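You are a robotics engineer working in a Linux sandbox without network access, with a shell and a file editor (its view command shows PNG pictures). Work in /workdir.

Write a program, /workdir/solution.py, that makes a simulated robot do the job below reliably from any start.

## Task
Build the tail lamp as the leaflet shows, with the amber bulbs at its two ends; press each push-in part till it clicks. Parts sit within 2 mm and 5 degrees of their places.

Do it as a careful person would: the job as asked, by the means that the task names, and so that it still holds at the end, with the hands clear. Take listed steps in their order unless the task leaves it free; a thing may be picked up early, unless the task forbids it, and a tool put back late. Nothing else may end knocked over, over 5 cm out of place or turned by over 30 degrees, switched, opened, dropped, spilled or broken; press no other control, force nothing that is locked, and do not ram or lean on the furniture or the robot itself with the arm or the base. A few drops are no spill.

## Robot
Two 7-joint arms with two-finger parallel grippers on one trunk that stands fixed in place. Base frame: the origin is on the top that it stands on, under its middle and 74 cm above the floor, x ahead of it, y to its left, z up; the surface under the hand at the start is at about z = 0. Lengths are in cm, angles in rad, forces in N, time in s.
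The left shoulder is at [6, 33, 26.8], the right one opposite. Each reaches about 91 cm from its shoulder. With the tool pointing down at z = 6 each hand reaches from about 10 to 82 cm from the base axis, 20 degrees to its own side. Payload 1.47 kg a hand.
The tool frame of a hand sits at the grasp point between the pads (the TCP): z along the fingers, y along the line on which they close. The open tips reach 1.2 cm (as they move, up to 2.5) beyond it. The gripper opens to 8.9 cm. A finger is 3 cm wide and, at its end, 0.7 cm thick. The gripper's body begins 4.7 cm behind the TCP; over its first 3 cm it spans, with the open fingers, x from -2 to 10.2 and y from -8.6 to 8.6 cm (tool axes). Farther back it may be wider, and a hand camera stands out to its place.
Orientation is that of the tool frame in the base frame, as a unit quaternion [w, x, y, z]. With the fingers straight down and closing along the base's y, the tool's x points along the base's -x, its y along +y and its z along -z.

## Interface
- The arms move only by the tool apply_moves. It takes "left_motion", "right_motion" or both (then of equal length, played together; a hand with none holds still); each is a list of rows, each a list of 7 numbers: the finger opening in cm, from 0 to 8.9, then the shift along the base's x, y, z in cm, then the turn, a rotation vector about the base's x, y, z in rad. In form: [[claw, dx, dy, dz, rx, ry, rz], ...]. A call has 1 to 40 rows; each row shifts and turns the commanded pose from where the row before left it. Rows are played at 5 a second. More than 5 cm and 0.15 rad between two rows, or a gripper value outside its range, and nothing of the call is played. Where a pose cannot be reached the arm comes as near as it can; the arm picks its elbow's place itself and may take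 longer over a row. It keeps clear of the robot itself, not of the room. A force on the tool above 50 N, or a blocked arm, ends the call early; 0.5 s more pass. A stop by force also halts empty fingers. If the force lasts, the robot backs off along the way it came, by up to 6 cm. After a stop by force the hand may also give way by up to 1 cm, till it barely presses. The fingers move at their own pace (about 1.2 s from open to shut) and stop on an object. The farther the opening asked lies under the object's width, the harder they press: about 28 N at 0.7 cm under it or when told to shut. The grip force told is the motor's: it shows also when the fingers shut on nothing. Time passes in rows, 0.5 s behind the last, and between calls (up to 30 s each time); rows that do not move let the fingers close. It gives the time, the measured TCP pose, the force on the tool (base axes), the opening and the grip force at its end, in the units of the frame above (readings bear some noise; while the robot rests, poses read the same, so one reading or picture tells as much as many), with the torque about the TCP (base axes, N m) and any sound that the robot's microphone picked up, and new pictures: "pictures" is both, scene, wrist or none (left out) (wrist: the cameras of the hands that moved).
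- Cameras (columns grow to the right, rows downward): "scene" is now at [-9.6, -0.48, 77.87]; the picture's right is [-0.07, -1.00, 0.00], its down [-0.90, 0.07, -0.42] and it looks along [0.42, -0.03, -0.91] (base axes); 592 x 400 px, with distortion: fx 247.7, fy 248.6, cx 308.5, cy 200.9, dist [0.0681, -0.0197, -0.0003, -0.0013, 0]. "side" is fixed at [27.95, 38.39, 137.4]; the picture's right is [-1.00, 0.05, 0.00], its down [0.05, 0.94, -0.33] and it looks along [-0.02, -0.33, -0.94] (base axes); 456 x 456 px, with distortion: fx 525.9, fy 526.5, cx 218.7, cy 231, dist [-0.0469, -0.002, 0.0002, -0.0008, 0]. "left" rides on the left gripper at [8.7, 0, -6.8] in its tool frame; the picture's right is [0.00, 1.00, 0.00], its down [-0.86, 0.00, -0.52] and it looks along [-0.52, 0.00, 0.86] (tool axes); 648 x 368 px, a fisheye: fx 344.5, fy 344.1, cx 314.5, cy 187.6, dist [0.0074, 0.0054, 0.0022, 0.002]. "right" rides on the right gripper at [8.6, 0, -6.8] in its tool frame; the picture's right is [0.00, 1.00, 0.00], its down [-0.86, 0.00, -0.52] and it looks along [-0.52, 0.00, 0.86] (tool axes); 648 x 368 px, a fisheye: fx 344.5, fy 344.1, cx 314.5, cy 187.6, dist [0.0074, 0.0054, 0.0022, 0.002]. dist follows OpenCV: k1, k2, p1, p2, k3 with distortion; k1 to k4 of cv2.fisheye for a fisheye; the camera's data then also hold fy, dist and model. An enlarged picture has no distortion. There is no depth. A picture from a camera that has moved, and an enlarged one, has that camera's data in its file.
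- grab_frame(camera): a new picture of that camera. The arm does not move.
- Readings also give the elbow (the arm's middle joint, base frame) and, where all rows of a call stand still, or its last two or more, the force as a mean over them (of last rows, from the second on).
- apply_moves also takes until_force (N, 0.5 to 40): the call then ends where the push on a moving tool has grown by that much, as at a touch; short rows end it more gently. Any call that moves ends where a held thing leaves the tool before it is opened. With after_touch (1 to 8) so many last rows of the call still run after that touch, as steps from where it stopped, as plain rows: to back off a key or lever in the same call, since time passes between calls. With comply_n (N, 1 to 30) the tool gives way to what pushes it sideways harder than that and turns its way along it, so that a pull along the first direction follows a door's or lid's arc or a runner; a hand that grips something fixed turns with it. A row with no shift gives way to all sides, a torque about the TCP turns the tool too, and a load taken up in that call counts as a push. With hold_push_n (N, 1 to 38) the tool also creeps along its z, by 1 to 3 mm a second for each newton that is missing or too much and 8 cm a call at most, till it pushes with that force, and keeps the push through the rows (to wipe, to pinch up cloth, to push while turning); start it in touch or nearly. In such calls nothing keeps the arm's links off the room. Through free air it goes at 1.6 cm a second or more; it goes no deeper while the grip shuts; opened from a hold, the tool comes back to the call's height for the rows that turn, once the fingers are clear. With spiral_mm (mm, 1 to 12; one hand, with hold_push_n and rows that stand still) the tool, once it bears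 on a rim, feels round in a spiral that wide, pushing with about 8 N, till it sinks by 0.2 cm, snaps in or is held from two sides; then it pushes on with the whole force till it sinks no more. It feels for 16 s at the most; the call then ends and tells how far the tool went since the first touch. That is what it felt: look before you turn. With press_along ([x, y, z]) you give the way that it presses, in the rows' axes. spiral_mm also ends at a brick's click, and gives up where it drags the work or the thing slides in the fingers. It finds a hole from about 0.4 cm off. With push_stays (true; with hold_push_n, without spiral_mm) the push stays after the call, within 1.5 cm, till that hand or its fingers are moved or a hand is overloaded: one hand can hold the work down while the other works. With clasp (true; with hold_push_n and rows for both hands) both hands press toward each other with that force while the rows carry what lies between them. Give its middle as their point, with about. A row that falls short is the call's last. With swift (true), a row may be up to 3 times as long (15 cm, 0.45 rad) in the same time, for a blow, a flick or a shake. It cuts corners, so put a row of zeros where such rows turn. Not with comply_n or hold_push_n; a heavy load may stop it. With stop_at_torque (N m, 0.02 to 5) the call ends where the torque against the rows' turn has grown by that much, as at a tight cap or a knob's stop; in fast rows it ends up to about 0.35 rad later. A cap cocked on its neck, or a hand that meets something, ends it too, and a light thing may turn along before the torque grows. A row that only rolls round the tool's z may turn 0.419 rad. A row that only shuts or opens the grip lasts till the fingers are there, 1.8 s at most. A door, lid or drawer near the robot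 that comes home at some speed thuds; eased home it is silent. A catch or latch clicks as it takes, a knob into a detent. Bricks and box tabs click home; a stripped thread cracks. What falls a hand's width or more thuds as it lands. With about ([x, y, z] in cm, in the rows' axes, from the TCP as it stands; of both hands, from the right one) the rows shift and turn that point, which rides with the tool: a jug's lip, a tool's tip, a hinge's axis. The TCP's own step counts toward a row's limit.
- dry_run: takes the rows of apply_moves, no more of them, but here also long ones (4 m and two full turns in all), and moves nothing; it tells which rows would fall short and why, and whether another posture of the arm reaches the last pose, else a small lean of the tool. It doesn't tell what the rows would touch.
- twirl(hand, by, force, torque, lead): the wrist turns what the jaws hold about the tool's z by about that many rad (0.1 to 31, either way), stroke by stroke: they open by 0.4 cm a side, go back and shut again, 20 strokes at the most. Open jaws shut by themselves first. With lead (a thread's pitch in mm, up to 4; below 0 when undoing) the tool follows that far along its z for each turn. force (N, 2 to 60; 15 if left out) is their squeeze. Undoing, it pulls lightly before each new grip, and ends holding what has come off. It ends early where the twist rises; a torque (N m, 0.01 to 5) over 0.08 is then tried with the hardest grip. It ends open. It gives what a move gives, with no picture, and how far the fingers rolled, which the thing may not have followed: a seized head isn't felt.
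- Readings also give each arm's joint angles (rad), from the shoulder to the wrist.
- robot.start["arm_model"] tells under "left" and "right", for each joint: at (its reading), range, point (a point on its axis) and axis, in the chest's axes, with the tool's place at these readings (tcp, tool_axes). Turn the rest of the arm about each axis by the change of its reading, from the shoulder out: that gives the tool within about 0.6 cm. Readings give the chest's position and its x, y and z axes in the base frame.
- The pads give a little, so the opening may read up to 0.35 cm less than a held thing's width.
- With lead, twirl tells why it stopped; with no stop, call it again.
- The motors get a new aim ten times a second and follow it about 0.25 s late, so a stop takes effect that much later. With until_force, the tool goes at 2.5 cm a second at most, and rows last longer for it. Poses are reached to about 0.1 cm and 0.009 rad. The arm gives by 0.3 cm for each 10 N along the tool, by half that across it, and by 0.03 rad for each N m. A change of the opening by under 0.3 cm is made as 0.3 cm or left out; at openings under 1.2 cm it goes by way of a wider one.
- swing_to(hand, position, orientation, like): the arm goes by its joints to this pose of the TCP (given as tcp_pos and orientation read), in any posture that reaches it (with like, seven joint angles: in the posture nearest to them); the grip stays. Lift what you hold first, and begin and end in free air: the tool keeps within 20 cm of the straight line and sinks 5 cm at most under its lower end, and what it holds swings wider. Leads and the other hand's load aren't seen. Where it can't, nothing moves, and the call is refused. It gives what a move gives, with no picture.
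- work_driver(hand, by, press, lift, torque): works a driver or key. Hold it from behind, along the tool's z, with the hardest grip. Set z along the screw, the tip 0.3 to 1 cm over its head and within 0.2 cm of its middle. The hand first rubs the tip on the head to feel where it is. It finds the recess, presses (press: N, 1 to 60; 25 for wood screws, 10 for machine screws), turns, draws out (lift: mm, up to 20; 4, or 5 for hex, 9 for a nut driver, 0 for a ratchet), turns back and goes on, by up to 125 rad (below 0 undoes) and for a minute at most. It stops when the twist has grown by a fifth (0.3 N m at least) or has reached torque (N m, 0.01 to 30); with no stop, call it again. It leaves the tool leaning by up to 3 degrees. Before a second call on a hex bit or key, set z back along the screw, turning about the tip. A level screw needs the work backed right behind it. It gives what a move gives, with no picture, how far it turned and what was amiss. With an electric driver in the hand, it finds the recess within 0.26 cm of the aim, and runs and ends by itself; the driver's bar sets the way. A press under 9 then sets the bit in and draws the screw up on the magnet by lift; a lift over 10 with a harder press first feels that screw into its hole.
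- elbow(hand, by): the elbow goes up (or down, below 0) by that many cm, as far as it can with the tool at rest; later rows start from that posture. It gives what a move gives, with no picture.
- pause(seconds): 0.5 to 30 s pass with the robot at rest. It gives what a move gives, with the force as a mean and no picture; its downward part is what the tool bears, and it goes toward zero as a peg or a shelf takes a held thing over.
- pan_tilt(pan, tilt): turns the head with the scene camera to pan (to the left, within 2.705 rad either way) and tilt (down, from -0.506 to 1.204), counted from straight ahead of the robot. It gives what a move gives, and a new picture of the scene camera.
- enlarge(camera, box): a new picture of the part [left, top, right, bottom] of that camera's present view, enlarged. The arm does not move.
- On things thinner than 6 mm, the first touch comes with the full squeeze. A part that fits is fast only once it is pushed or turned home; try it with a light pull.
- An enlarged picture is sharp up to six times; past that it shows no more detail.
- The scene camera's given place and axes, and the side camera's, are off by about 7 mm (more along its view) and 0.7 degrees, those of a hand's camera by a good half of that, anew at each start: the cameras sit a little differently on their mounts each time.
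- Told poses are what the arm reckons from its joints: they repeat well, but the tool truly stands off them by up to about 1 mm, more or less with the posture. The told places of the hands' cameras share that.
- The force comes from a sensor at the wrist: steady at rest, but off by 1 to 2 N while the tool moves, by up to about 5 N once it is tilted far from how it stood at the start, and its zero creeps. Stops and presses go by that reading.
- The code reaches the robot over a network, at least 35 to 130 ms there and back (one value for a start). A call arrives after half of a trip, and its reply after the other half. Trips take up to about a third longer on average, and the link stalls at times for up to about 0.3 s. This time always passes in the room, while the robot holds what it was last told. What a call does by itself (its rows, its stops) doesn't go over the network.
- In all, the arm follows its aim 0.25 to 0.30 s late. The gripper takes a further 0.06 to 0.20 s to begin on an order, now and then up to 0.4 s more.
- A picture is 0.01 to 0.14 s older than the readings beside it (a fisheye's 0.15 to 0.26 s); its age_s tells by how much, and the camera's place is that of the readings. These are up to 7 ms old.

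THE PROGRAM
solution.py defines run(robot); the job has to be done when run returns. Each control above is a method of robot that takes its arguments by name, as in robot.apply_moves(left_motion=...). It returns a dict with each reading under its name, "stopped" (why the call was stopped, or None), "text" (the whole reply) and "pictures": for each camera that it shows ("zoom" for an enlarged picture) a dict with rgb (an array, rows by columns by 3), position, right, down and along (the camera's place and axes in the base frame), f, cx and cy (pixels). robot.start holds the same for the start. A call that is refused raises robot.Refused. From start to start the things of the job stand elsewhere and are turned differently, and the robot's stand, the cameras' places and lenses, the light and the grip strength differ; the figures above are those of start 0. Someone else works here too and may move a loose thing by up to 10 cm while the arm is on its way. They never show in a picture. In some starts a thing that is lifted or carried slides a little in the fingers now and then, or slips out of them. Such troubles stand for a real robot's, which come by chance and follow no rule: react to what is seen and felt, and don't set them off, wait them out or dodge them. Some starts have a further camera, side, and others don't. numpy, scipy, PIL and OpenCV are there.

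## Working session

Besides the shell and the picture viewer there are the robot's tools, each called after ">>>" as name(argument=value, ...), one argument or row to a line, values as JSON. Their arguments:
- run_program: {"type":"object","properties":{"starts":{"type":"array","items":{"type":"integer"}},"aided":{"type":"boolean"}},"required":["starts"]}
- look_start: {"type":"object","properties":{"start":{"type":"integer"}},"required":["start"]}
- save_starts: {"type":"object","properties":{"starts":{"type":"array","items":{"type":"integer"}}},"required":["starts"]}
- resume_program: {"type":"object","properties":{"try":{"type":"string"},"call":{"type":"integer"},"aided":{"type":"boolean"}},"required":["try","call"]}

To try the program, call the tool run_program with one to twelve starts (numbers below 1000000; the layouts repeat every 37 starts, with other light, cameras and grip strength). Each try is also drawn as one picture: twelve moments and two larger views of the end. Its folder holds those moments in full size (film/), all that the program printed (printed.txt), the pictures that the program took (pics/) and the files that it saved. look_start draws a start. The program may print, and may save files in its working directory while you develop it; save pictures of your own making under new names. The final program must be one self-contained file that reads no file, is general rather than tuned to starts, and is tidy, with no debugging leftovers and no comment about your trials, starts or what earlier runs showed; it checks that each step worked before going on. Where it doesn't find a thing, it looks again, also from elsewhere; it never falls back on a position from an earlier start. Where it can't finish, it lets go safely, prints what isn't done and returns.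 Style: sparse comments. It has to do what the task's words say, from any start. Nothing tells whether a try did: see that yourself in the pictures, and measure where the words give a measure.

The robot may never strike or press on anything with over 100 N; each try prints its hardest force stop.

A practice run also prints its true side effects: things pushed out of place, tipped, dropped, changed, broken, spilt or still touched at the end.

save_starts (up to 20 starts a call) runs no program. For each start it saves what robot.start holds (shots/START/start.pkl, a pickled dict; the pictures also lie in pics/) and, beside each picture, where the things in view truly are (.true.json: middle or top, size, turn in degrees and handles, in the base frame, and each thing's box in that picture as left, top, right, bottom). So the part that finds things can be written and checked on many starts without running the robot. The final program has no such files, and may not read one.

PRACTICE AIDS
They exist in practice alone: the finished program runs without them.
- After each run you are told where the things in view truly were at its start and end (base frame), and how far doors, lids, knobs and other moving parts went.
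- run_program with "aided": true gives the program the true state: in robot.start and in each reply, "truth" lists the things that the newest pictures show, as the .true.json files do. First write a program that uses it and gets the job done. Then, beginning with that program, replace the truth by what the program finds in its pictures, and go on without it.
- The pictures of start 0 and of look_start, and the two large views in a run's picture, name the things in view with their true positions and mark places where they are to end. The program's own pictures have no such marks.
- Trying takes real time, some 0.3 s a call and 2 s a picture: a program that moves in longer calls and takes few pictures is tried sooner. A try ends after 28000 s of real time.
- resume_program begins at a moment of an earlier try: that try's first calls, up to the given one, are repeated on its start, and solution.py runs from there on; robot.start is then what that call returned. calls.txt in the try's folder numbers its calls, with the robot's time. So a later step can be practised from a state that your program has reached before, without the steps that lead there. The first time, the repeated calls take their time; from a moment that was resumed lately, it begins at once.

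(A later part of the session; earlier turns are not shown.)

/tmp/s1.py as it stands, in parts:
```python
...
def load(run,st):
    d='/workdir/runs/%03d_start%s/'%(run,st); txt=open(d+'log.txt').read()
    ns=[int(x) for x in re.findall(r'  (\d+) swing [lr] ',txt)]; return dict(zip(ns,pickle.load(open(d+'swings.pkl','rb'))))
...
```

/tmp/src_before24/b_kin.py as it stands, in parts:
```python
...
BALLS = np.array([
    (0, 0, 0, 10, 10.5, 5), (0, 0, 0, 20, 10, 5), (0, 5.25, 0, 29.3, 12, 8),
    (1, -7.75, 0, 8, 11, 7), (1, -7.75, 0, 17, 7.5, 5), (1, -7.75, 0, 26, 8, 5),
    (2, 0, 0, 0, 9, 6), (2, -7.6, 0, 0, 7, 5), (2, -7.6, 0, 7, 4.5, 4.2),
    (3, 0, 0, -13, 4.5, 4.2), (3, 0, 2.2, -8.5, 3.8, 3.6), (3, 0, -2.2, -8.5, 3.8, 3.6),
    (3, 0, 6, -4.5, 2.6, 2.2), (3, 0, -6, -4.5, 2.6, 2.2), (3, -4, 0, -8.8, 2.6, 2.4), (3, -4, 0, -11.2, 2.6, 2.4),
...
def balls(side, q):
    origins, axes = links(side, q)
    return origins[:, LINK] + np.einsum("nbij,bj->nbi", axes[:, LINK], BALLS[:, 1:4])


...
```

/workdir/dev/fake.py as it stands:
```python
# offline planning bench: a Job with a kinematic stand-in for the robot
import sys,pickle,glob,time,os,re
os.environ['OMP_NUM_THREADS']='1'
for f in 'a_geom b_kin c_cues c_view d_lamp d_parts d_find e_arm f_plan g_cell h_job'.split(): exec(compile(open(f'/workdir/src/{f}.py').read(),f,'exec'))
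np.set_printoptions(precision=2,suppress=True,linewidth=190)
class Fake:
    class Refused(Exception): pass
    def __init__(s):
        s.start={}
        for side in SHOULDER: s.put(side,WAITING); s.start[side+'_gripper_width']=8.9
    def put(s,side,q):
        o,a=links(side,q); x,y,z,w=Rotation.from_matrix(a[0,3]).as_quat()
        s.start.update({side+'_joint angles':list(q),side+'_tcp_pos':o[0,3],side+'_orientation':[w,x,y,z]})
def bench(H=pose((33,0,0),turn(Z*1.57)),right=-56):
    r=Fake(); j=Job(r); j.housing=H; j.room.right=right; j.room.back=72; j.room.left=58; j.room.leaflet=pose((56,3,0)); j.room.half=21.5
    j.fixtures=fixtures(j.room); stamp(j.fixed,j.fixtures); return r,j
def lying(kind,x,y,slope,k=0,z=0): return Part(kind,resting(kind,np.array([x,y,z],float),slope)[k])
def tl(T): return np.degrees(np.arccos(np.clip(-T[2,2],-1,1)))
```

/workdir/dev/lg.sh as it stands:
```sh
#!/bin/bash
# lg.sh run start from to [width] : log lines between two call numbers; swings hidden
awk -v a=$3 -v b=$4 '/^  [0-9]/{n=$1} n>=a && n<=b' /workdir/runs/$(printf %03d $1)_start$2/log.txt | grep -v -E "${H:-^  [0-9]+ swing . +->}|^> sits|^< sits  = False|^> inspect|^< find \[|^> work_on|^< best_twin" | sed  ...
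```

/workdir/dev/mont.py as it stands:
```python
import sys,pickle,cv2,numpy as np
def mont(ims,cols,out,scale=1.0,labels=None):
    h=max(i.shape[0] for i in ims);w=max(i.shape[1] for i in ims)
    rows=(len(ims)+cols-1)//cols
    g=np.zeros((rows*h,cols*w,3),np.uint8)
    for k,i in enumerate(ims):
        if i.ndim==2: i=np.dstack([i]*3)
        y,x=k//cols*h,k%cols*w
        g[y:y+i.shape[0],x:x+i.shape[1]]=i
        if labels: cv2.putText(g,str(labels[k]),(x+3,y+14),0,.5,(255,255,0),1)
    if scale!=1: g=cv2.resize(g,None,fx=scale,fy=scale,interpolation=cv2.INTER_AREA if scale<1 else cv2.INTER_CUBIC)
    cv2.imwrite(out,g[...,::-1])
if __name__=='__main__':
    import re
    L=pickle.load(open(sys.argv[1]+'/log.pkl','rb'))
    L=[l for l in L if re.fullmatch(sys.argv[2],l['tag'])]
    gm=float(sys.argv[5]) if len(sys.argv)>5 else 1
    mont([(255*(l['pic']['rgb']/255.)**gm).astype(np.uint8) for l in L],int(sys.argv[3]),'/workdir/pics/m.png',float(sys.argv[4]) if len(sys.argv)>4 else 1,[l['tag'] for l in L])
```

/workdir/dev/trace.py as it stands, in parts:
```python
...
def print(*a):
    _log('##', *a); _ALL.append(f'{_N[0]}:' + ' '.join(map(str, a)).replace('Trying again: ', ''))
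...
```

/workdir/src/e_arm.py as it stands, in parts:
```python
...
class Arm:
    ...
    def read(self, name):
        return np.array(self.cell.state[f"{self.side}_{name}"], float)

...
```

```bash
cd /workdir; sh dev/lg.sh 24 37 640 752 170 | grep -v -E "^< (find_held|refit|inspect)|^> (line_up|insert)" | cut -c1-170; echo; sh dev/lg.sh 24 44 740 826 170 | grep -v -E "^< (find_held|refit)|^> (line_up|insert)"
```

```text
< direct <steel collar [22.9 23.71 2.12] t1 y-0 s0.54> {[12.31 1.83 1.6 ] t0 y155} = [2.64 {[-0.02 0.01 4.13] t170 y-22} 1.60 {[12.31 1.83 2.02] t0 y-3}] pitch 10 tip [-0
> pick left <steel collar [22.9 23.71 2.12] t1 y-0 s0.54> {[-0.02 0.01 4.13] t170 y-22} 1.60
 645 l [0 0 0] -> [24.67 20.14 13.11] t17 F[-0.4 -0.8 -0.7] w2.24 g0 
 647 l [0 -0.01 -6.28]  -> [22.91 23.73 5.23] t11 F[0 -0.9 -1 ] w2.24 g0 
 648 l [0 0 0] -> [22.97 23.72 5.29] t11 F[0.1 -0.8 -0.6] w1.60 g25 
 649 l [0 0 7.79] -> [22.85 23.75 13.06] t11 F[0.1 -0.7 -1.1] w1.60 g25 
## Trying again: the steel collar cannot be fitted as it is held.
> put_aside left
> set_down left {[29.12 9.44 4.21] t170 y-60}
 654 l [0 0 -9.25]  -> [29.12 9.44 4.13] t10 F[0.1 -0.7 -0.5] w1.60 g25 STOP touch 
 655 l [0 0 0] -> [29.12 9.44 4.12] t10 F[0 -0.9 -1.1] w2.57 g0 
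 656 l [0 0 7.26] -> [29.09 9.46 11.42] t10 F[0 -1.1 -1.2] w2.57 g0 
 657 l [0 0 0] -> [29.1 9.46 11.4 ] t10 F[0.4 -0.9 -1.2] w8.87 g0 
< direct <steel collar [29.12 9.42 1.1 ] t0 y-0 s1.00> {[12.31 1.83 1.6 ] t0 y155} = [2.03 {[0.4 -0.01 3.98] t180 y179} 1.60 {[12.31 1.83 2.02] t0 y156}] pitch -0 tip [0.
< direct <steel collar [29.12 9.42 1.1 ] t0 y-0 s1.00> {[12.31 1.83 1.6 ] t0 y155} = [1.95 {[0.4 -0.01 3.98] t180 y179} 1.60 {[12.31 1.83 2.02] t0 y156}] pitch -0 tip [0.
> pick right <steel collar [29.12 9.42 1.1 ] t0 y-0 s1.00> {[0.4 -0.01 3.98] t180 y179} 1.60
 668 r [0 0 0] -> [26.06 -33.02 54.31] t0 F[-0.4 0.2 -0.3] w2.28 g0 
 670 r [0 0 -7.18]  -> [29.48 9.4 3.92] t1 F[-0.7 0.1 -0.2] w2.28 g0 
 671 r [0 0 0] -> [29.48 9.39 3.91] t1 F[-0.5 0.3 -0.1] w1.56 g24 
 672 r [0 0 8.59] -> [29.47 9.38 12.52] t0 F[-0.6 0.2 -0.6] w1.56 g24 
< line_up = [{[11.96 2.04 5.5 ] t179 y-25} False]
 679 r [-0.02 0.09 -7.58]  -> [11.98 2.07 4.98] t1 F[-0.7 0 -0.4] w1.56 g24 
 680 r [0 0 7.58] -> [11.93 2.05 12.54] t1 F[-0.5 0.2 -0.8] w1.56 g25 
< line_up = [{[11.96 2.04 5.5 ] t179 y-25} False]
 684 r [0.02 -0.02 -7.58]  -> [12 2.07 4.95] t1 F[-0.3 -0.2 1.1] w1.56 g24 STOP touch 
 685 r [0 0 0] hold_push_n=5 -> [12 2.05 4.94] t0 F[-0.8 -0.5 4.7] w1.56 g25 
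 686 r [0 0 0] -> [12 2.03 4.94] t0 F[-0.7 -0.2 -0.2] w2.16 g0 
 687 r [0 0 6.45] -> [11.92 1.98 11.15] t0 F[-0.6 -0.1 -0.5] w2.16 g0 
< insert = False
> press right steel collar {[14.3 0 1.6] t0 y0}
 688 r [0 0 0] -> [11.93 1.98 11.14] t0 F[-0.6 -0.1 -0.5] w0.00 g23 
 690 r [0 0 -5.55]  -> [11.99 2.09 5.71] t0 F[-0.8 0 -0.3] w0.00 g23 
 691 r [0 0 5.55] -> [11.96 2.11 11.26] t0 F[-1 -0.1 -0.4] w0.00 g22 
< press = False
< work_on = False
< sits = True
> press left steel collar {[14.3 0 1.6] t0 y0}
 707 r [0 0 -5.55]  -> [11.99 2.11 5.68] t0 F[-0.7 -0.3 -0.4] w0.00 g23 
 708 r [0 0 5.55] -> [11.87 2.05 11.25] t0 F[-0.6 -0.4 -0.6] w0.00 g22 
< press = False
< work_on = False
< direct <steel collar [12.66 1.55 2.26] t22 y1 s1.00> {[12.32 1.89 1.6 ] t0 y155} = None
< direct <steel collar [12.66 1.55 2.26] t22 y1 s1.00> {[12.32 1.89 1.6 ] t0 y155} = None
> restage left <steel collar [12.66 1.55 2.26] t22 y1 s1.00> {[14.3 0 1.6] t0 y0}
< restage = False
> make_room <steel collar [12.66 1.55 2.26] t22 y1 s1.00>
## Trying again: the fingers find no way to the steel collar.
< direct <steel collar [12.68 1.55 2.2 ] t21 y1 s1.00> {[12.32 1.89 1.6 ] t0 y155} = None
< direct <steel collar [12.68 1.55 2.2 ] t21 y1 s1.00> {[12.32 1.89 1.6 ] t0 y155} = None
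> restage left <steel collar [12.68 1.55 2.2 ] t21 y1 s1.00> {[14.3 0 1.6] t0 y0}
< restage = False
> make_room <steel collar [12.68 1.55 2.2 ] t21 y1 s1.00>
< work_on = False
< sits = True
> press left steel collar {[14.3 0 1.6] t0 y0}
 749 r [0 0 -5.55]  -> [11.88 2.01 5.72] t0 F[-0.6 0 -0.4] w0.00 g23 
 750 r [0 0 5.55] -> [11.92 1.97 11.25] t0 F[-0.7 0.1 -0.4] w0.00 g22 
< press = False
< work_on = False
## GAVE UP
 751 r [0 0 0] -> [11.92 1.97 11.22] t0 F[-0.7 0.5 -0.3] w8.87 g0 

< inspect = [left [V140 V141 V142]] <steel collar [34.48 12.79 0.64] t76 y23 s1.00>
< direct <steel collar [34.48 12.79 0.64] t76 y23 s1.00> {[12.46 5.71 1.6 ] t0 y162} = None
< direct <steel collar [34.48 12.79 0.64] t76 y23 s1.00> {[12.46 5.71 1.6 ] t0 y162} = [3.93 {[0.89 -1.62 3.56] t150 y-61} 1.60 {[12.46 5.71 2.02] t0 y-167}] pitch 30 tip
> pick right <steel collar [34.48 12.79 0.64] t76 y23 s1.00> {[0.89 -1.62 3.56] t150 y-61} 1.60
 746 r [0 0 0] -> [26.12 -33 54.27] t0 F[0.1 0.4 0.6] w2.28 g0 
 750 r [-0.14 0.1 -8.5 ]  -> [33.32 14.58 3.08] t46 F[0 0.9 1.7] w2.28 g0 
 751 r [0 0 0] -> [33.33 14.58 3.07] t46 F[0.1 0.9 1.8] w1.56 g19 
 752 r [0 0 9.33] -> [33.37 14.57 12.44] t46 F[0.1 0.8 1.4] w1.56 g20 
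 758 swing_to REFUSED it found no way there; nothing moved
 760 swing_to REFUSED it found no way there; nothing moved
 761 swing_to REFUSED it found no way there; nothing moved
 762 r [-2.54 -1.19 -1.1 ] -> [14.14 8.29 13.17] t27 F[0.2 0.5 0.9] w1.56 g20 
 763 swing_to REFUSED it found no way there; nothing moved
 764 swing_to REFUSED it found no way there; nothing moved
 765 r [-1.66 -0.75 -0.65] -> [14.16 8.28 13.17] t27 F[0.2 0.5 1 ] w1.56 g19 
## Trying again: the arm did not get where it should.
> put_aside right
> set_down right {[27.5 -13.03 3.76] t150 y-0}
 768 r [0 0 -9.25]  -> [27.49 -13.03 4.42] t30 F[0.7 0.4 0.3] w0.40 g0 STOP the held thing left the tool 
## Putting a part down: the steel collar slipped out.
 769 r [0 0 7.21] -> [27.46 -13.01 11.65] t30 F[0.3 0.2 0.1] w0.72 g0 
> search steel collar
> survey [27.49 -13.03 1 ] 30
 770 r [0 0 0] -> [27.46 -12.99 11.63] t30 F[0.3 0.5 0.2] w8.84 g0 
< survey = None 
 <relay [47.52 -35.36 2.98] t1 y0 s0.51>
 <steel collar [24.29 -18.06 0.61] t76 y-28 s0.59>
 doubtful <reflector cup [14.54 57.68 3.18] t137 y0 s0.30>
< inspect = [right [V148 V149 V150]] <steel collar [24.26 -18.07 0.63] t76 y-27 s0.59>
< direct <steel collar [24.26 -18.07 0.63] t76 y-27 s0.59> {[12.46 5.71 1.6 ] t0 y162} = None
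< direct <steel collar [24.26 -18.07 0.63] t76 y-27 s0.59> {[12.46 5.71 1.6 ] t0 y162} = None
> restage right <steel collar [24.26 -18.07 0.63] t76 y-27 s0.59> {[14.3 0 1.6] t0 y0}
< restage = False
> make_room <steel collar [24.26 -18.07 0.63] t76 y-27 s0.59>
< work_on = False
< inspect = [right [V151 V152 V153]] <steel collar [24.32 -18.1 0.64] t78 y-32 s0.59>
< direct <steel collar [24.32 -18.1 0.64] t78 y-32 s0.59> {[12.46 5.71 1.6 ] t0 y162} = None
< direct <steel collar [24.32 -18.1 0.64] t78 y-32 s0.59> {[12.46 5.71 1.6 ] t0 y162} = None
> restage right <steel collar [24.32 -18.1 0.64] t78 y-32 s0.59> {[14.3 0 1.6] t0 y0}
< restage = False
> make_room <steel collar [24.32 -18.1 0.64] t78 y-32 s0.59>
## Trying again: the fingers find no way to the steel collar.
 807 swing_to REFUSED it found no way there; nothing moved
 809 swing_to REFUSED it found no way there; nothing moved
 811 swing_to REFUSED it found no way there; nothing moved
 813 swing_to REFUSED it found no way there; nothing moved
 814 r [-0.28 -0.23 -0.04] -> [23.33 -19.87 11.58] t0 F[0.1 0.4 0.7] w8.84 g0 
< inspect = [right [V154 V155 V156]] <steel collar [24.33 -18.05 0.7 ] t78 y-32 s0.59>
< direct <steel collar [24.33 -18.05 0.7 ] t78 y-32 s0.59> {[12.46 5.71 1.6 ] t0 y162} = None
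< direct <steel collar [24.33 -18.05 0.7 ] t78 y-32 s0.59> {[12.46 5.71 1.6 ] t0 y162} = None
> restage right <steel collar [24.33 -18.05 0.7 ] t78 y-32 s0.59> {[14.3 0 1.6] t0 y0}
< restage = False
> make_room <steel collar [24.33 -18.05 0.7 ] t78 y-32 s0.59>
< work_on = False
< inspect = [right [V157 V158 V159]] <steel collar [24.27 -18.08 0.64] t76 y-27 s0.59>
< direct <steel collar [24.27 -18.08 0.64] t76 y-27 s0.59> {[12.46 5.71 1.6 ] t0 y162} = None
< direct <steel collar [24.27 -18.08 0.64] t76 y-27 s0.59> {[12.46 5.71 1.6 ] t0 y162} = None
> restage right <steel collar [24.27 -18.08 0.64] t76 y-27 s0.59> {[14.3 0 1.6] t0 y0}
< restage = False
> make_room <steel collar [24.27 -18.08 0.64] t76 y-27 s0.59>
## Trying again: the fingers find no way to the steel collar.
## GAVE UP
```

```bash
cd /workdir; sh dev/lg.sh 24 38 610 947 150 | grep -v -E "^< (find_held|refit|line_up|insert|press|work_on)|^> (line_up|insert)|hold_push|\[0 0 0\] ->" | uniq | cut -c1-150 | head -120
```

```text
 611 l [0 0 -6.06]  -> [12.99 -13.66 5.8 ] t0 F[0.5 0.9 0.8] w0.00 g22 STOP touch 
 614 l [0.1 -0.64 6.9 ] -> [12.97 -13.51 10.77] t1 F[0.8 0.6 0.2] w0.00 g23 
 615 l [0 0 1] -> [12.93 -13.53 11.82] t1 F[0.8 0.6 -0.1] w0.00 g23 
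< inspect = [left [V126 V127 V128]] <grommet [15.27 29.91 0.83] t178 y-0 s0.44>
< direct <grommet [15.27 29.91 0.83] t178 y-0 s0.44> {[37.32 2.14 1.45] t0 y33} = None
> restage left <grommet [15.27 29.91 0.83] t178 y-0 s0.44> {[14.3 0 1.45] t0 y0}
< restage = False
> make_room <grommet [15.27 29.91 0.83] t178 y-0 s0.44>
## Trying again: the fingers find no way to the grommet.
 628 l [0 0 1] -> [13.17 21.68 13.15] t23 F[0.4 0.8 0.3] w8.88 g0 
< inspect = [left [V129 V130 V131]] <grommet [15.27 29.9 0.83] t175 y-0 s0.44>
< direct <grommet [15.27 29.9 0.83] t175 y-0 s0.44> {[37.32 2.14 1.45] t0 y33} = None
> restage left <grommet [15.27 29.9 0.83] t175 y-0 s0.44> {[14.3 0 1.45] t0 y0}
< restage = False
> make_room <grommet [15.27 29.9 0.83] t175 y-0 s0.44>
< inspect = [left [V132 V133 V134]] <grommet [15.28 29.93 0.85] t177 y0 s0.44>
< direct <grommet [15.28 29.93 0.85] t177 y0 s0.44> {[37.32 2.14 1.45] t0 y33} = None
> restage left <grommet [15.28 29.93 0.85] t177 y0 s0.44> {[14.3 0 1.45] t0 y0}
< restage = False
> make_room <grommet [15.28 29.93 0.85] t177 y0 s0.44>
## Trying again: the fingers find no way to the grommet.
< inspect = [left [V135 V136 V137]] <grommet [15.29 29.93 0.84] t176 y0 s0.44>
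< direct <grommet [15.29 29.93 0.84] t176 y0 s0.44> {[37.32 2.14 1.45] t0 y33} = None
> restage left <grommet [15.29 29.93 0.84] t176 y0 s0.44> {[14.3 0 1.45] t0 y0}
< restage = False
> make_room <grommet [15.29 29.93 0.84] t176 y0 s0.44>
< inspect = [left [V138 V139 V140]] <grommet [15.27 29.9 0.84] t178 y0 s0.44>
< direct <grommet [15.27 29.9 0.84] t178 y0 s0.44> {[37.32 2.14 1.45] t0 y33} = None
> restage left <grommet [15.27 29.9 0.84] t178 y0 s0.44> {[14.3 0 1.45] t0 y0}
< restage = False
> make_room <grommet [15.27 29.9 0.84] t178 y0 s0.44>
## Trying again: the fingers find no way to the grommet.
< inspect = [left [V141 V142 V143]] <grommet [15.27 29.89 0.83] t177 y-0 s0.44>
< direct <grommet [15.27 29.89 0.83] t177 y-0 s0.44> {[37.32 2.14 1.45] t0 y33} = None
> restage left <grommet [15.27 29.89 0.83] t177 y-0 s0.44> {[14.3 0 1.45] t0 y0}
< restage = False
> make_room <grommet [15.27 29.89 0.83] t177 y-0 s0.44>
## GAVE UP
< inspect = [left [V144 V145 V146]] <steel collar [32.86 15.35 2.02] t1 y0 s0.64>
< direct <steel collar [32.86 15.35 2.02] t1 y0 s0.64> {[13.34 -13.46 1.6 ] t0 y33} = [1.98 {[0.15 -0.37 3.98] t180 y112} 1.60 {[13.34 -13.46 2.02] t0
> pick left <steel collar [32.86 15.35 2.02] t1 y0 s0.64> {[0.15 -0.37 3.98] t180 y112} 1.60
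 685 l [0 0 -6.27]  -> [33.02 14.94 4.92] t1 F[0.6 0.5 -0.1] w2.28 g0 
 687 l [0 0 7.77] -> [33.01 15 12.69] t1 F[0.5 0.5 -0.4] w1.58 g20 
 694 l [0.03 -0.03 -7.59]  -> [13.02 -13.75 5.74] t0 F[0.4 0.6 0.4] w1.55 g20 STOP touch 
 697 l [0 0 5.67] -> [12.94 -13.71 11.19] t0 F[0.5 0.5 -0.1] w2.21 g0 
> press left steel collar {[-14.3 0 1.6] t0 y0}
 700 l [0 0 -5.55]  -> [13.09 -13.71 6.14] t0 F[0.4 0.5 0.8] w0.00 g22 STOP touch 
 703 l [0.1 -0.64 6.55] -> [13.15 -13.59 11.05] t1 F[0.5 0.5 0 ] w0.00 g23 
< inspect = [left [V149 V150 V151]] <steel collar [47.98 15.75 0.63] t75 y33 s0.58>
< direct <steel collar [47.98 15.75 0.63] t75 y33 s0.58> {[37.34 2.08 1.6 ] t0 y33} = None
> restage left <steel collar [47.98 15.75 0.63] t75 y33 s0.58> {[14.3 0 1.6] t0 y0}
< direct <steel collar [23.85 9.45 0.63] t76 y163 s1.00> {[37.34 2.08 1.6 ] t0 y33} = None
< direct <steel collar [23.85 9.45 0.63] t76 y103 s1.00> {[37.34 2.08 1.6 ] t0 y33} = [3.78 {[-1.76 0.39 3.47] t150 y167} 1.60 {[37.34 2.08 2.02] t0 y
< direct <steel collar [23.85 9.45 0.63] t76 y43 s1.00> {[37.34 2.08 1.6 ] t0 y33} = [4.58 {[-2.25 0.51 3.14] t140 y-13} 1.60 {[37.34 2.08 2.02] t0 y-
< direct <steel collar [30.6 -18.6 0.63] t76 y-77 s1.00> {[37.34 2.08 1.6 ] t0 y33} = None
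< direct <steel collar [30.6 -18.6 0.63] t76 y-167 s1.00> {[37.34 2.08 1.6 ] t0 y33} = None
< direct <steel collar [30.6 -18.6 0.63] t76 y133 s1.00> {[37.34 2.08 1.6 ] t0 y33} = None
< direct <steel collar [36.6 -14.85 0.63] t76 y-137 s1.00> {[37.34 2.08 1.6 ] t0 y33} = None
< direct <steel collar [36.6 -14.85 0.63] t76 y-167 s1.00> {[37.34 2.08 1.6 ] t0 y33} = None
< direct <steel collar [36.6 -14.85 0.63] t76 y133 s1.00> {[37.34 2.08 1.6 ] t0 y33} = [5.01 {[-2.3 -0.09 3.14] t140 y-178} 1.60 {[37.34 2.08 2.02] t0
< direct <steel collar [42.45 -18.75 0.63] t76 y-107 s1.00> {[37.34 2.08 1.6 ] t0 y33} = None
> pick right <steel collar [47.98 15.75 0.63] t75 y33 s0.58> {[-2.07 0.46 2.33] t100 y167} 1.60
 720 r [0 0 -8.28]  -> [48.57 15.68 2.95] t5 F[-0.6 -1.8 -0.3] w2.28 g0 
 722 r [0 0 9.21] -> [48.59 15.66 12.18] t5 F[-0.9 -1.7 -0.7] w1.55 g19 
> set_down right {[41.86 -19.09 2.98] t176 y30}
 724 r [0 0 -9.79]  -> [41.85 -19.05 2.97] t4 F[-1.1 -1.6 0.2] w1.55 g20 STOP touch 
 726 r [0 0 8.28] -> [41.87 -19.07 11.25] t4 F[-1.1 -1.7 -0.5] w2.61 g0 
< restage = True
< inspect = [right [V152 V153 V154]] <steel collar [42.36 -18.73 0.63] t76 y-40 s1.00>
< direct <steel collar [42.36 -18.73 0.63] t76 y-40 s1.00> {[37.34 2.08 1.6 ] t0 y33} = None
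< direct <steel collar [42.36 -18.73 0.63] t76 y-40 s1.00> {[37.34 2.08 1.6 ] t0 y33} = [3.56 {[1.44 0.91 3.71] t160 y32} 1.60 {[37.34 2.08 2.02] t0 y
> pick left <steel collar [42.36 -18.73 0.63] t76 y-40 s1.00> {[1.44 0.91 3.71] t160 y32} 1.60
 737 r [0 0 1] -> [45.5 -26.93 13.43] t23 F[-0.8 -2.1 -0.8] w8.88 g0 
 743 l [0 0 -8.46]  -> [40.55 -19.74 2.9 ] t56 F[-0.1 0.1 -0.2] w2.28 g0 
 745 l [0 0 9.35] -> [40.48 -19.71 12.23] t56 F[-0.3 0.1 -0.4] w1.55 g20 
 753 l [0.11 -0.02 -7.6 ]  -> [38.89 2.95 4.91] t19 F[1.1 0.4 0.3] w1.55 g20 STOP touch 
 756 l [0 0 6.87] -> [38.86 2.97 11.55] t19 F[0.7 0.4 -0.1] w2.21 g0 
> press left steel collar {[14.3 0 1.6] t0 y0}
 759 l [0 0 -5.55]  -> [37.81 2.28 5.66] t0 F[0.3 0.6 0.1] w0.00 g22 
 760 l [0 0 5.55] -> [37.73 2.3 11.23] t0 F[0.5 0.6 0 ] w0.00 g22 
< inspect = [left [V157 V158 V159]] <steel collar [37.38 1.99 2.12] t6 y33 s1.00>
< sits = True
> press left steel collar {[14.3 0 1.6] t0 y0}
 775 l [0 0 -5.55]  -> [37.78 2.26 5.7 ] t0 F[0.6 0.5 -0.1] w0.00 g22 
 776 l [0 0 5.55] -> [37.77 2.22 11.21] t0 F[0.9 0.6 0.1] w0.00 g23 
< inspect = [left [V160 V161 V162]] <steel collar [37.32 2.07 2.17] t6 y33 s1.00>
< sits = True
> press left steel collar {[14.3 0 1.6] t0 y0}
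 789 l [0 0 -5.55]  -> [37.75 2.26 5.72] t0 F[0.7 0.5 0 ] w0.00 g18 
 790 l [0 0 5.55] -> [37.7 2.26 11.24] t0 F[0.6 0.6 -0.1] w0.00 g18 
< inspect = [left [V163 V164 V165]] <steel collar [37.36 1.98 2.11] t6 y33 s1.00>
< sits = True
> press left steel collar {[14.3 0 1.6] t0 y0}
 805 l [0 0 -5.55]  -> [37.8 2.25 5.69] t0 F[0.8 0.5 0.1] w0.00 g18 
 806 l [0 0 5.55] -> [37.83 2.24 11.24] t0 F[0.6 0.6 0 ] w0.00 g18 
< inspect = [left [V166 V167 V168]] <steel collar [37.33 1.97 2.19] t10 y-1 s1.00>
< direct <steel collar [37.33 1.97 2.19] t10 y-1 s1.00> {[37.43 2.03 1.6 ] t0 y33} = None
> restage left <steel collar [37.33 1.97 2.19] t10 y-1 s1.00> {[14.3 0 1.6] t0 y0}
< restage = False
> make_room <steel collar [37.33 1.97 2.19] t10 y-1 s1.00>
## Trying again: the fingers find no way to the steel collar.
## GAVE UP
< inspect = [right [V169 V170 V171]] <relay [17.16 -33.59 1.42] t90 y-65 s0.59>
< direct <relay [17.16 -33.59 1.42] t90 y-65 s0.59> {[22.43 -1.13 2.3 ] t0 y33} = None
> restage right <relay [17.16 -33.59 1.42] t90 y-65 s0.59> {[0 5.5 2.3] t0 y0}
< direct <relay [34.5 -17.55 1.46] t90 y120 s1.00> {[22.43 -1.13 2.3 ] t0 y33} = None
< direct <relay [34.5 -17.55 1.46] t90 y30 s1.00> {[22.43 -1.13 2.3 ] t0 y33} = None
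< direct <relay [34.5 -17.55 1.46] t90 y-30 s1.00> {[22.43 -1.13 2.3 ] t0 y33} = None
< direct <relay [40.5 -13.8 1.46] t90 y150 s1.00> {[22.43 -1.13 2.3 ] t0 y33} = None
< direct <relay [43.95 8.1 1.46] t90 y-0 s1.00> {[22.43 -1.13 2.3 ] t0 y33} = None
< direct <relay [43.95 8.1 1.46] t90 y150 s1.00> {[22.43 -1.13 2.3 ] t0 y33} = None
< direct <relay [43.95 8.1 1.46] t90 y180 s1.00> {[22.43 -1.13 2.3 ] t0 y33} = None
> pick left <relay [17.16 -33.59 1.42] t90 y-65 s0.59> {[2.09 -0.15 1.91] t60 y176} 2.80
 832 l [-0.35 0.68 -8.83]  -> [17.91 -34.46 5.64] t33 F[0.8 0.9 0.2] w3.43 g0 
## Trying again: the arm falls short.
 833 l [0 0 6.64] -> [17.88 -34.46 12.33] t33 F[0.9 1 0 ] w3.43 g0 
< inspect = [right [V172 V173 V174]] <relay [17.21 -33.52 1.41] t92 y-73 s0.59>
< direct <relay [17.21 -33.52 1.41] t92 y-73 s0.59> {[22.43 -1.13 2.3 ] t0 y33} = None
> restage right <relay [17.21 -33.52 1.41] t92 y-73 s0.59> {[0 5.5 2.3] t0 y0}
< direct <relay [34.5 -17.55 1.46] t90 y120 s1.00> {[22.43 -1.13 2.3 ] t0 y33} = None
```

```bash
cd /workdir; ls dev; ls runs/024_start38; cat dev/routes.py | head -40
```

```text
at.py
bias.py
cal1.pkl
cal1.py
cal2.pkl
cal2.py
cell0.py
col.py
col2.py
e1.py
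e10.py
e2.py
e3.py
e4.py
e5.py
e6.py
e7.py
e8.py
e9.py
ed.py
errs.py
explib.py
fake.py
go_on.py
holds.py
inhand.py
ins.py
kin0.py
lg.sh
lv.py
m2.py
meas.py
meas2.py
mk.sh
mont.py
mounts.pkl
off.py
routes.py
stag.py
sw.py
t.py
t2.py
t_cal.py
t_dim.py
t_dim2.py
t_dim3.py
t_find.py
t_gr.py
trace.py
v_find.py
v_hand.py
vb.py
walls.py
calls.txt
film
film.png
log.pkl
log.txt
pics
printed.txt
solution.py
swings.pkl
exec(open('/workdir/dev/fake.py').read())
def pairs(runs=(22,)):
    out=[]
    for d in sorted(sum([glob.glob('/workdir/runs/%03d_start*/'%r) for r in runs],[])):
        txt=open(d+'log.txt').read(); ms=re.findall(r'  (\d+) swing [lr] .*? w([\d.]+) g',txt); sw=pickle.load(open(d+'swings.pkl','rb'))
        bad=set(map(int,re.findall(r'(\d+) swing_to REFUSED',txt)+re.findall(r'  (\d+) swing [lr] .*STOP',txt))); first=None
        for i,((n,w),(side,q0,g,q1,o)) in enumerate(zip(ms,sw)):
            n=int(n)
            if first is None: first=(q0,False)
            if n in bad: first=(first[0],True)
            if i+1<len(ms) and int(ms[i+1][0])==n+1 and sw[i+1][0]==side: continue
            if not first[1]: out.append((d[14:-1]+':%d'%n,side,first[0],np.array(g),o,float(w)))
            first=None
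    return out
if __name__=='__main__':
    P=pairs(); r,j=bench(); legs=[]; t0=time.time(); lens=[]
    for name,side,q0,g,o,w in P[::int(sys.argv[1])]:
        a=j.arms[side]; r.put(side,q0); r.put(a.other.side,o); a.claw=w
        # lowest tips at either end set the floor
        org,ax=links(side,np.array([q0,g])); low=(org[:,3,None]+np.einsum('nij,kj->nki',ax[:,3],a.tips))[...,2].min()
        Job.floor=property(lambda s,f=max(6.7,min(low-0.6,11)):f)
        try:
            st=a.route(g); legs.append(len(st)); lens.append(np.abs(np.diff([q0]+st,axis=0))[:,:6].max(1).sum())
        except NoWay: legs.append(0); print(name,side,q0*SIGNS[side],g*SIGNS[side],org[:,3].round(0).ravel(),a.gaps([q0,g],True,o).min(0).round(1))
    print(len(legs),np.bincount(legs),'len %.2f'%np.mean(lens),'%.3fs each'%((time.time()-t0)/len(legs)))
```

View /workdir/runs/024_start38/film.png

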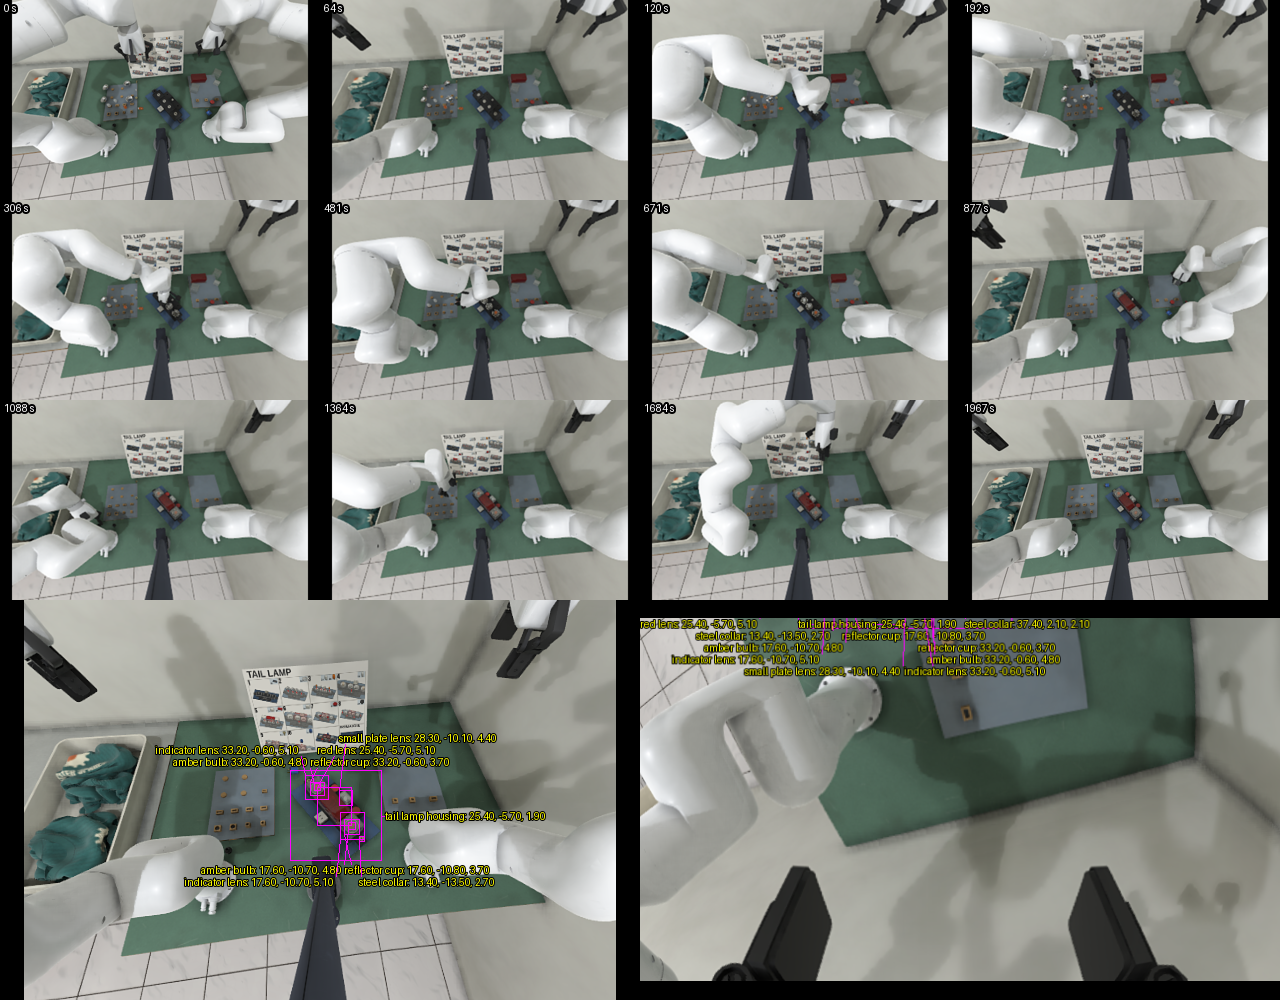

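```bash
cd /workdir; cat dev/walls.py | head -30; cat > /tmp/t12.py <<'EOF'
exec(open('/workdir/dev/fake.py').read())
d='/workdir/runs/024_start38/'
txt=open(d+'log.txt').read(); ms=re.findall(r'  (\d+) swing [lr] ',txt); sw=pickle.load(open(d+'swings.pkl','rb'))
rows=[]
for n,(side,q0,g,q1,o) in zip(ms,sw):
    q=q0+(q1-q0)*np.linspace(0,1,15)[:,None]
    b=balls(side,q); y=(b[...,1]-BALLS[:,4]); k=np.unravel_index(y.argmin(),y.shape)
    rows.append((y.min(),n,side,k,np.abs(np.array(g)-q1).max(),b[k].round(0)))
for r in sorted(rows,key=lambda r:r[0])[:12]: print('%.1f'%r[0],*r[1:])
L=pickle.load(open(d+'log.pkl','rb'))
print([k for k in L[0]])
EOF
python /tmp/t12.py; grep -n -E "REFUSED|falls short|did not get" runs/024_start38/log.txt | cut -c1-100 | head -20
```

```text
import numpy as np,cv2,pickle,sys
sys.path.insert(0,'/workdir/dev')
from mont import mont
ims=[]
for s in range(20):
    d=pickle.load(open(f'/workdir/shots/{s}/start.pkl','rb'));p=d['pictures']['scene']
    xs=np.arange(85,-25,-.4);ys=np.arange(80,-85,-.4)
    X,Y=np.meshgrid(xs,ys,indexing='ij');P=np.stack([X,Y,0*X],-1)-p['position']
    c=np.stack([P@p['right'],P@p['down'],P@p['along']],-1).reshape(-1,3)
    K=np.array([[p['f'],0,p['cx']],[0,p['fy'],p['cy']],[0,0,1]])
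    uv=cv2.projectPoints(c,np.zeros(3),np.zeros(3),K,p['dist'])[0].reshape(*X.shape,2).astype(np.float32)
    im=cv2.remap(p['rgb'],uv[...,0],uv[...,1],1)
    for y in(-50,-60,-70): cv2.line(im,(int((80-y)/.4),0),(int((80-y)/.4),400),(255,0,0),1)
    for x in(50,60,70): cv2.line(im,(0,int((85-x)/.4)),(500,int((85-x)/.4)),(0,0,255),1)
    ims.append(im)
mont(ims,5,'/workdir/pics/m.png',0.95,list(range(20)))
-67.5 858 right (np.int64(0), np.int64(2)) 0.052048280469228034 [ -5. -55.  43.]
-61.7 487 right (np.int64(10), np.int64(16)) 0.003937829789037339 [ 24. -59.  20.]
-60.7 490 right (np.int64(0), np.int64(16)) 0.016716479462270284 [ 29. -58.  20.]
-60.6 861 right (np.int64(0), np.int64(7)) 0.046859664750278696 [ 27. -54.  34.]
-60.4 853 right (np.int64(14), np.int64(2)) 0.020455252517478262 [ -6. -48.  49.]
-60.4 407 right (np.int64(4), np.int64(16)) 0.03812612504493995 [ 45. -58.  24.]
-59.8 818 right (np.int64(9), np.int64(16)) 0.04772447712900907 [ 29. -57.  34.]
-59.4 494 right (np.int64(14), np.int64(7)) 0.007114572158578469 [ 24. -52.  36.]
-59.3 498 right (np.int64(0), np.int64(7)) 0.057984138546684716 [ 24. -52.  38.]
-59.3 461 right (np.int64(11), np.int64(16)) 0.0355572783914999 [ 41. -57.  22.]
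-59.2 414 right (np.int64(14), np.int64(6)) 0.007837034600802761 [ 42. -50.  37.]
-59.0 1 right (np.int64(0), np.int64(2)) 0.056 [  6. -47.  53.]
['n', 'cam', 'tag', 'pic', 'truth']
1124:## Trying again: the arm falls short.
1159:## Trying again: the arm falls short.
1191:## Trying again: the arm falls short.
```

```bash
cd /workdir; H=zzz sh dev/lg.sh 24 38 826 876 140 | grep -v "^< direct"; python - <<'EOF'
import pickle,re,numpy as np
np.set_printoptions(precision=2,suppress=True)
d='/workdir/runs/024_start38/'
txt=open(d+'log.txt').read(); ms=re.findall(r'  (\d+) swing [lr] ',txt); sw=pickle.load(open(d+'swings.pkl','rb'))
for n,(side,q0,g,q1,o) in zip(ms,sw):
    if 848<int(n)<862: print(n,side,q0,np.array(g))
EOF
```

```text
 827 swing r -> [26.01 -33.05 54.27] t0 F[-1.2 -1.4 -1.1] w8.88 g0 
 828 l [0 0 0] -> [26.07 33.02 54.3 ] t0 F[0.7 0.5 -0.2] w3.43 g0 
 829 swing l -> [42.01 11.96 48.63] t5 F[0.9 0.3 0 ] w3.43 g0 
 830 swing l -> [38.78 -16.24 33.3 ] t16 F[0.7 1 0.1] w3.43 g0 
 831 swing l -> [17.89 -34.6 12.25] t33 F[0.4 -0.2 0.6] w3.43 g0 
 832 l [-0.35 0.68 -8.83]  -> [17.91 -34.46 5.64] t33 F[0.8 0.9 0.2] w3.43 g0 
## Trying again: the arm falls short.
 833 l [0 0 6.64] -> [17.88 -34.46 12.33] t33 F[0.9 1 0 ] w3.43 g0 
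 834 swing l -> [38.58 -16.04 33.44] t16 F[0.7 0.7 0.4] w3.43 g0 
 835 swing l -> [41.68 11.94 48.66] t5 F[0.8 0.8 -0.5] w3.43 g0 
 836 swing l -> [26.15 32.95 54.33] t0 F[0.7 0.9 0 ] w3.43 g0 
 837 swing r -> [23.93 -29.66 12 ] t23 F[-1.8 -1.2 -0.7] w8.88 g0 
 840 swing r -> [29.06 -29.43 17.99] t15 F[-1.5 -1.3 -0.7] w8.88 g0 
 841 swing r -> [27.55 -34.62 18.13] t17 F[-1.7 -1.3 -0.8] w8.88 g0 
 842 swing r -> [25.54 -38.64 18.34] t19 F[-1.5 -1.2 -0.9] w8.88 g0 
 843 swing r -> [17.16 -41.51 11.92] t23 F[-1.1 -1.2 -0.9] w8.88 g0 
 846 swing r -> [23.98 -41.2 18.4 ] t20 F[-1.7 -1.1 -0.9] w8.88 g0 
 847 swing r -> [25.2 -40.73 22.17] t16 F[-1.5 -1.1 -1.3] w8.88 g0 
 848 swing r -> [29.63 -41.23 17.56] t16 F[-1.6 -1.4 -1.1] w8.88 g0 
 849 swing r -> [24.03 -37.48 11.92] t23 F[-1.6 -1.5 -1.1] w8.88 g0 
< inspect = [right [V172 V173 V174]] <relay [17.21 -33.52 1.41] t92 y-73 s0.59>
> restage right <relay [17.21 -33.52 1.41] t92 y-73 s0.59> {[0 5.5 2.3] t0 y0}
> pick right <relay [17.21 -33.52 1.41] t92 y-73 s0.59> {[2.09 -0.08 1.91] t60 y178} 2.80
 852 r [0 0 0] -> [24.07 -37.48 11.94] t23 F[-1.5 -1.6 -1 ] w3.46 g0 
 853 swing r -> [17.99 -34.63 12.22] t31 F[-1.6 -1.3 -0.9] w3.46 g0 
 854 r [-0.33 0.69 -8.83]  -> [17.94 -34.61 6.15] t31 F[-1.6 -1.1 -0.9] w3.46 g0 
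## Trying again: the arm falls short.
 855 r [0 0 6.13] -> [17.47 -34.5 6.05] t31 F[3.1 0.9 -1.7] w3.53 g0 STOP the arm was blocked (forearm on something outside) 
 856 r [0 0 6.21] -> [17.24 -35.08 12.29] t32 F[-1.7 -1.6 -1.1] w3.46 g0 
 857 r [0 0 0] -> [17.28 -35.04 12.24] t32 F[-1.8 -1.3 -1 ] w8.88 g0 
 858 swing r -> [20.74 -43.61 12.68] t29 F[-1.5 -1.6 -1 ] w8.88 g0 
 861 swing r -> [24.1 -37.45 12.04] t23 F[-1.6 -1.3 -0.9] w8.88 g0 
 864 swing r -> [24.08 -29.51 11.99] t23 F[-1.9 -1 -1.1] w8.88 g0 
< inspect = [right [V175 V176 V177]] <relay [17.14 -33.6 1.39] t91 y-65 s0.59>
> restage right <relay [17.14 -33.6 1.39] t91 y-65 s0.59> {[0 5.5 2.3] t0 y0}
> pick left <relay [17.14 -33.6 1.39] t91 y-65 s0.59> {[1.98 -0.07 1.46] t40 y-2} 2.80
 867 swing r -> [26.08 -32.98 54.31] t0 F[-1.6 -0.8 -1.4] w8.88 g0 
 868 swing l -> [41.04 11.37 47.3 ] t13 F[1 0.4 0.1] w3.43 g0 
 869 swing l -> [37.88 -15.77 32.24] t32 F[1.2 0.5 -0.3] w3.43 g0 
 870 swing l -> [18.34 -34.37 12.21] t51 F[1.6 1 0 ] w3.43 g0 
 871 l [-0.36 0.67 -8.85]  -> [18.06 -33.97 4.43] t51 F[1.5 0.6 0.1] w3.43 g0 
## Trying again: the arm falls short.
 872 l [0 0 7.74] -> [18.08 -33.94 12.18] t51 F[1.4 0.6 0 ] w3.43 g0 
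 873 swing l -> [37.37 -15.62 31.73] t31 F[1.3 0.2 0.3] w3.43 g0 
 874 swing l -> [40.8 11.21 46.76] t12 F[1.2 0.6 -0.2] w3.43 g0 
 875 swing l -> [26.14 32.97 54.35] t0 F[1 0.7 0 ] w3.43 g0 
 876 swing r -> [31.34 -33.1 46.39] t4 F[-1.4 -0.3 -1.4] w8.88 g0 
849 right [ 0.37 -0.6  -0.66  2.6  -0.29  1.33  0.6 ] [ 0.52 -0.75 -0.88  2.8  -0.4   1.31  0.62]
853 right [ 0.47 -0.72 -0.82  2.81 -0.36  1.3   0.59] [ 0.68 -0.82 -0.79  2.87 -0.41  1.53 -0.12]
858 right [ 0.94 -1.09 -1.01  2.86 -0.6   1.71  0.14] [ 0.16 -0.68 -0.92  2.74 -0.31  1.37  1.26]
861 right [ 0.11 -0.65 -0.87  2.74 -0.28  1.36  1.23] [ 0.52 -0.75 -0.87  2.8  -0.4   1.31  0.62]
```

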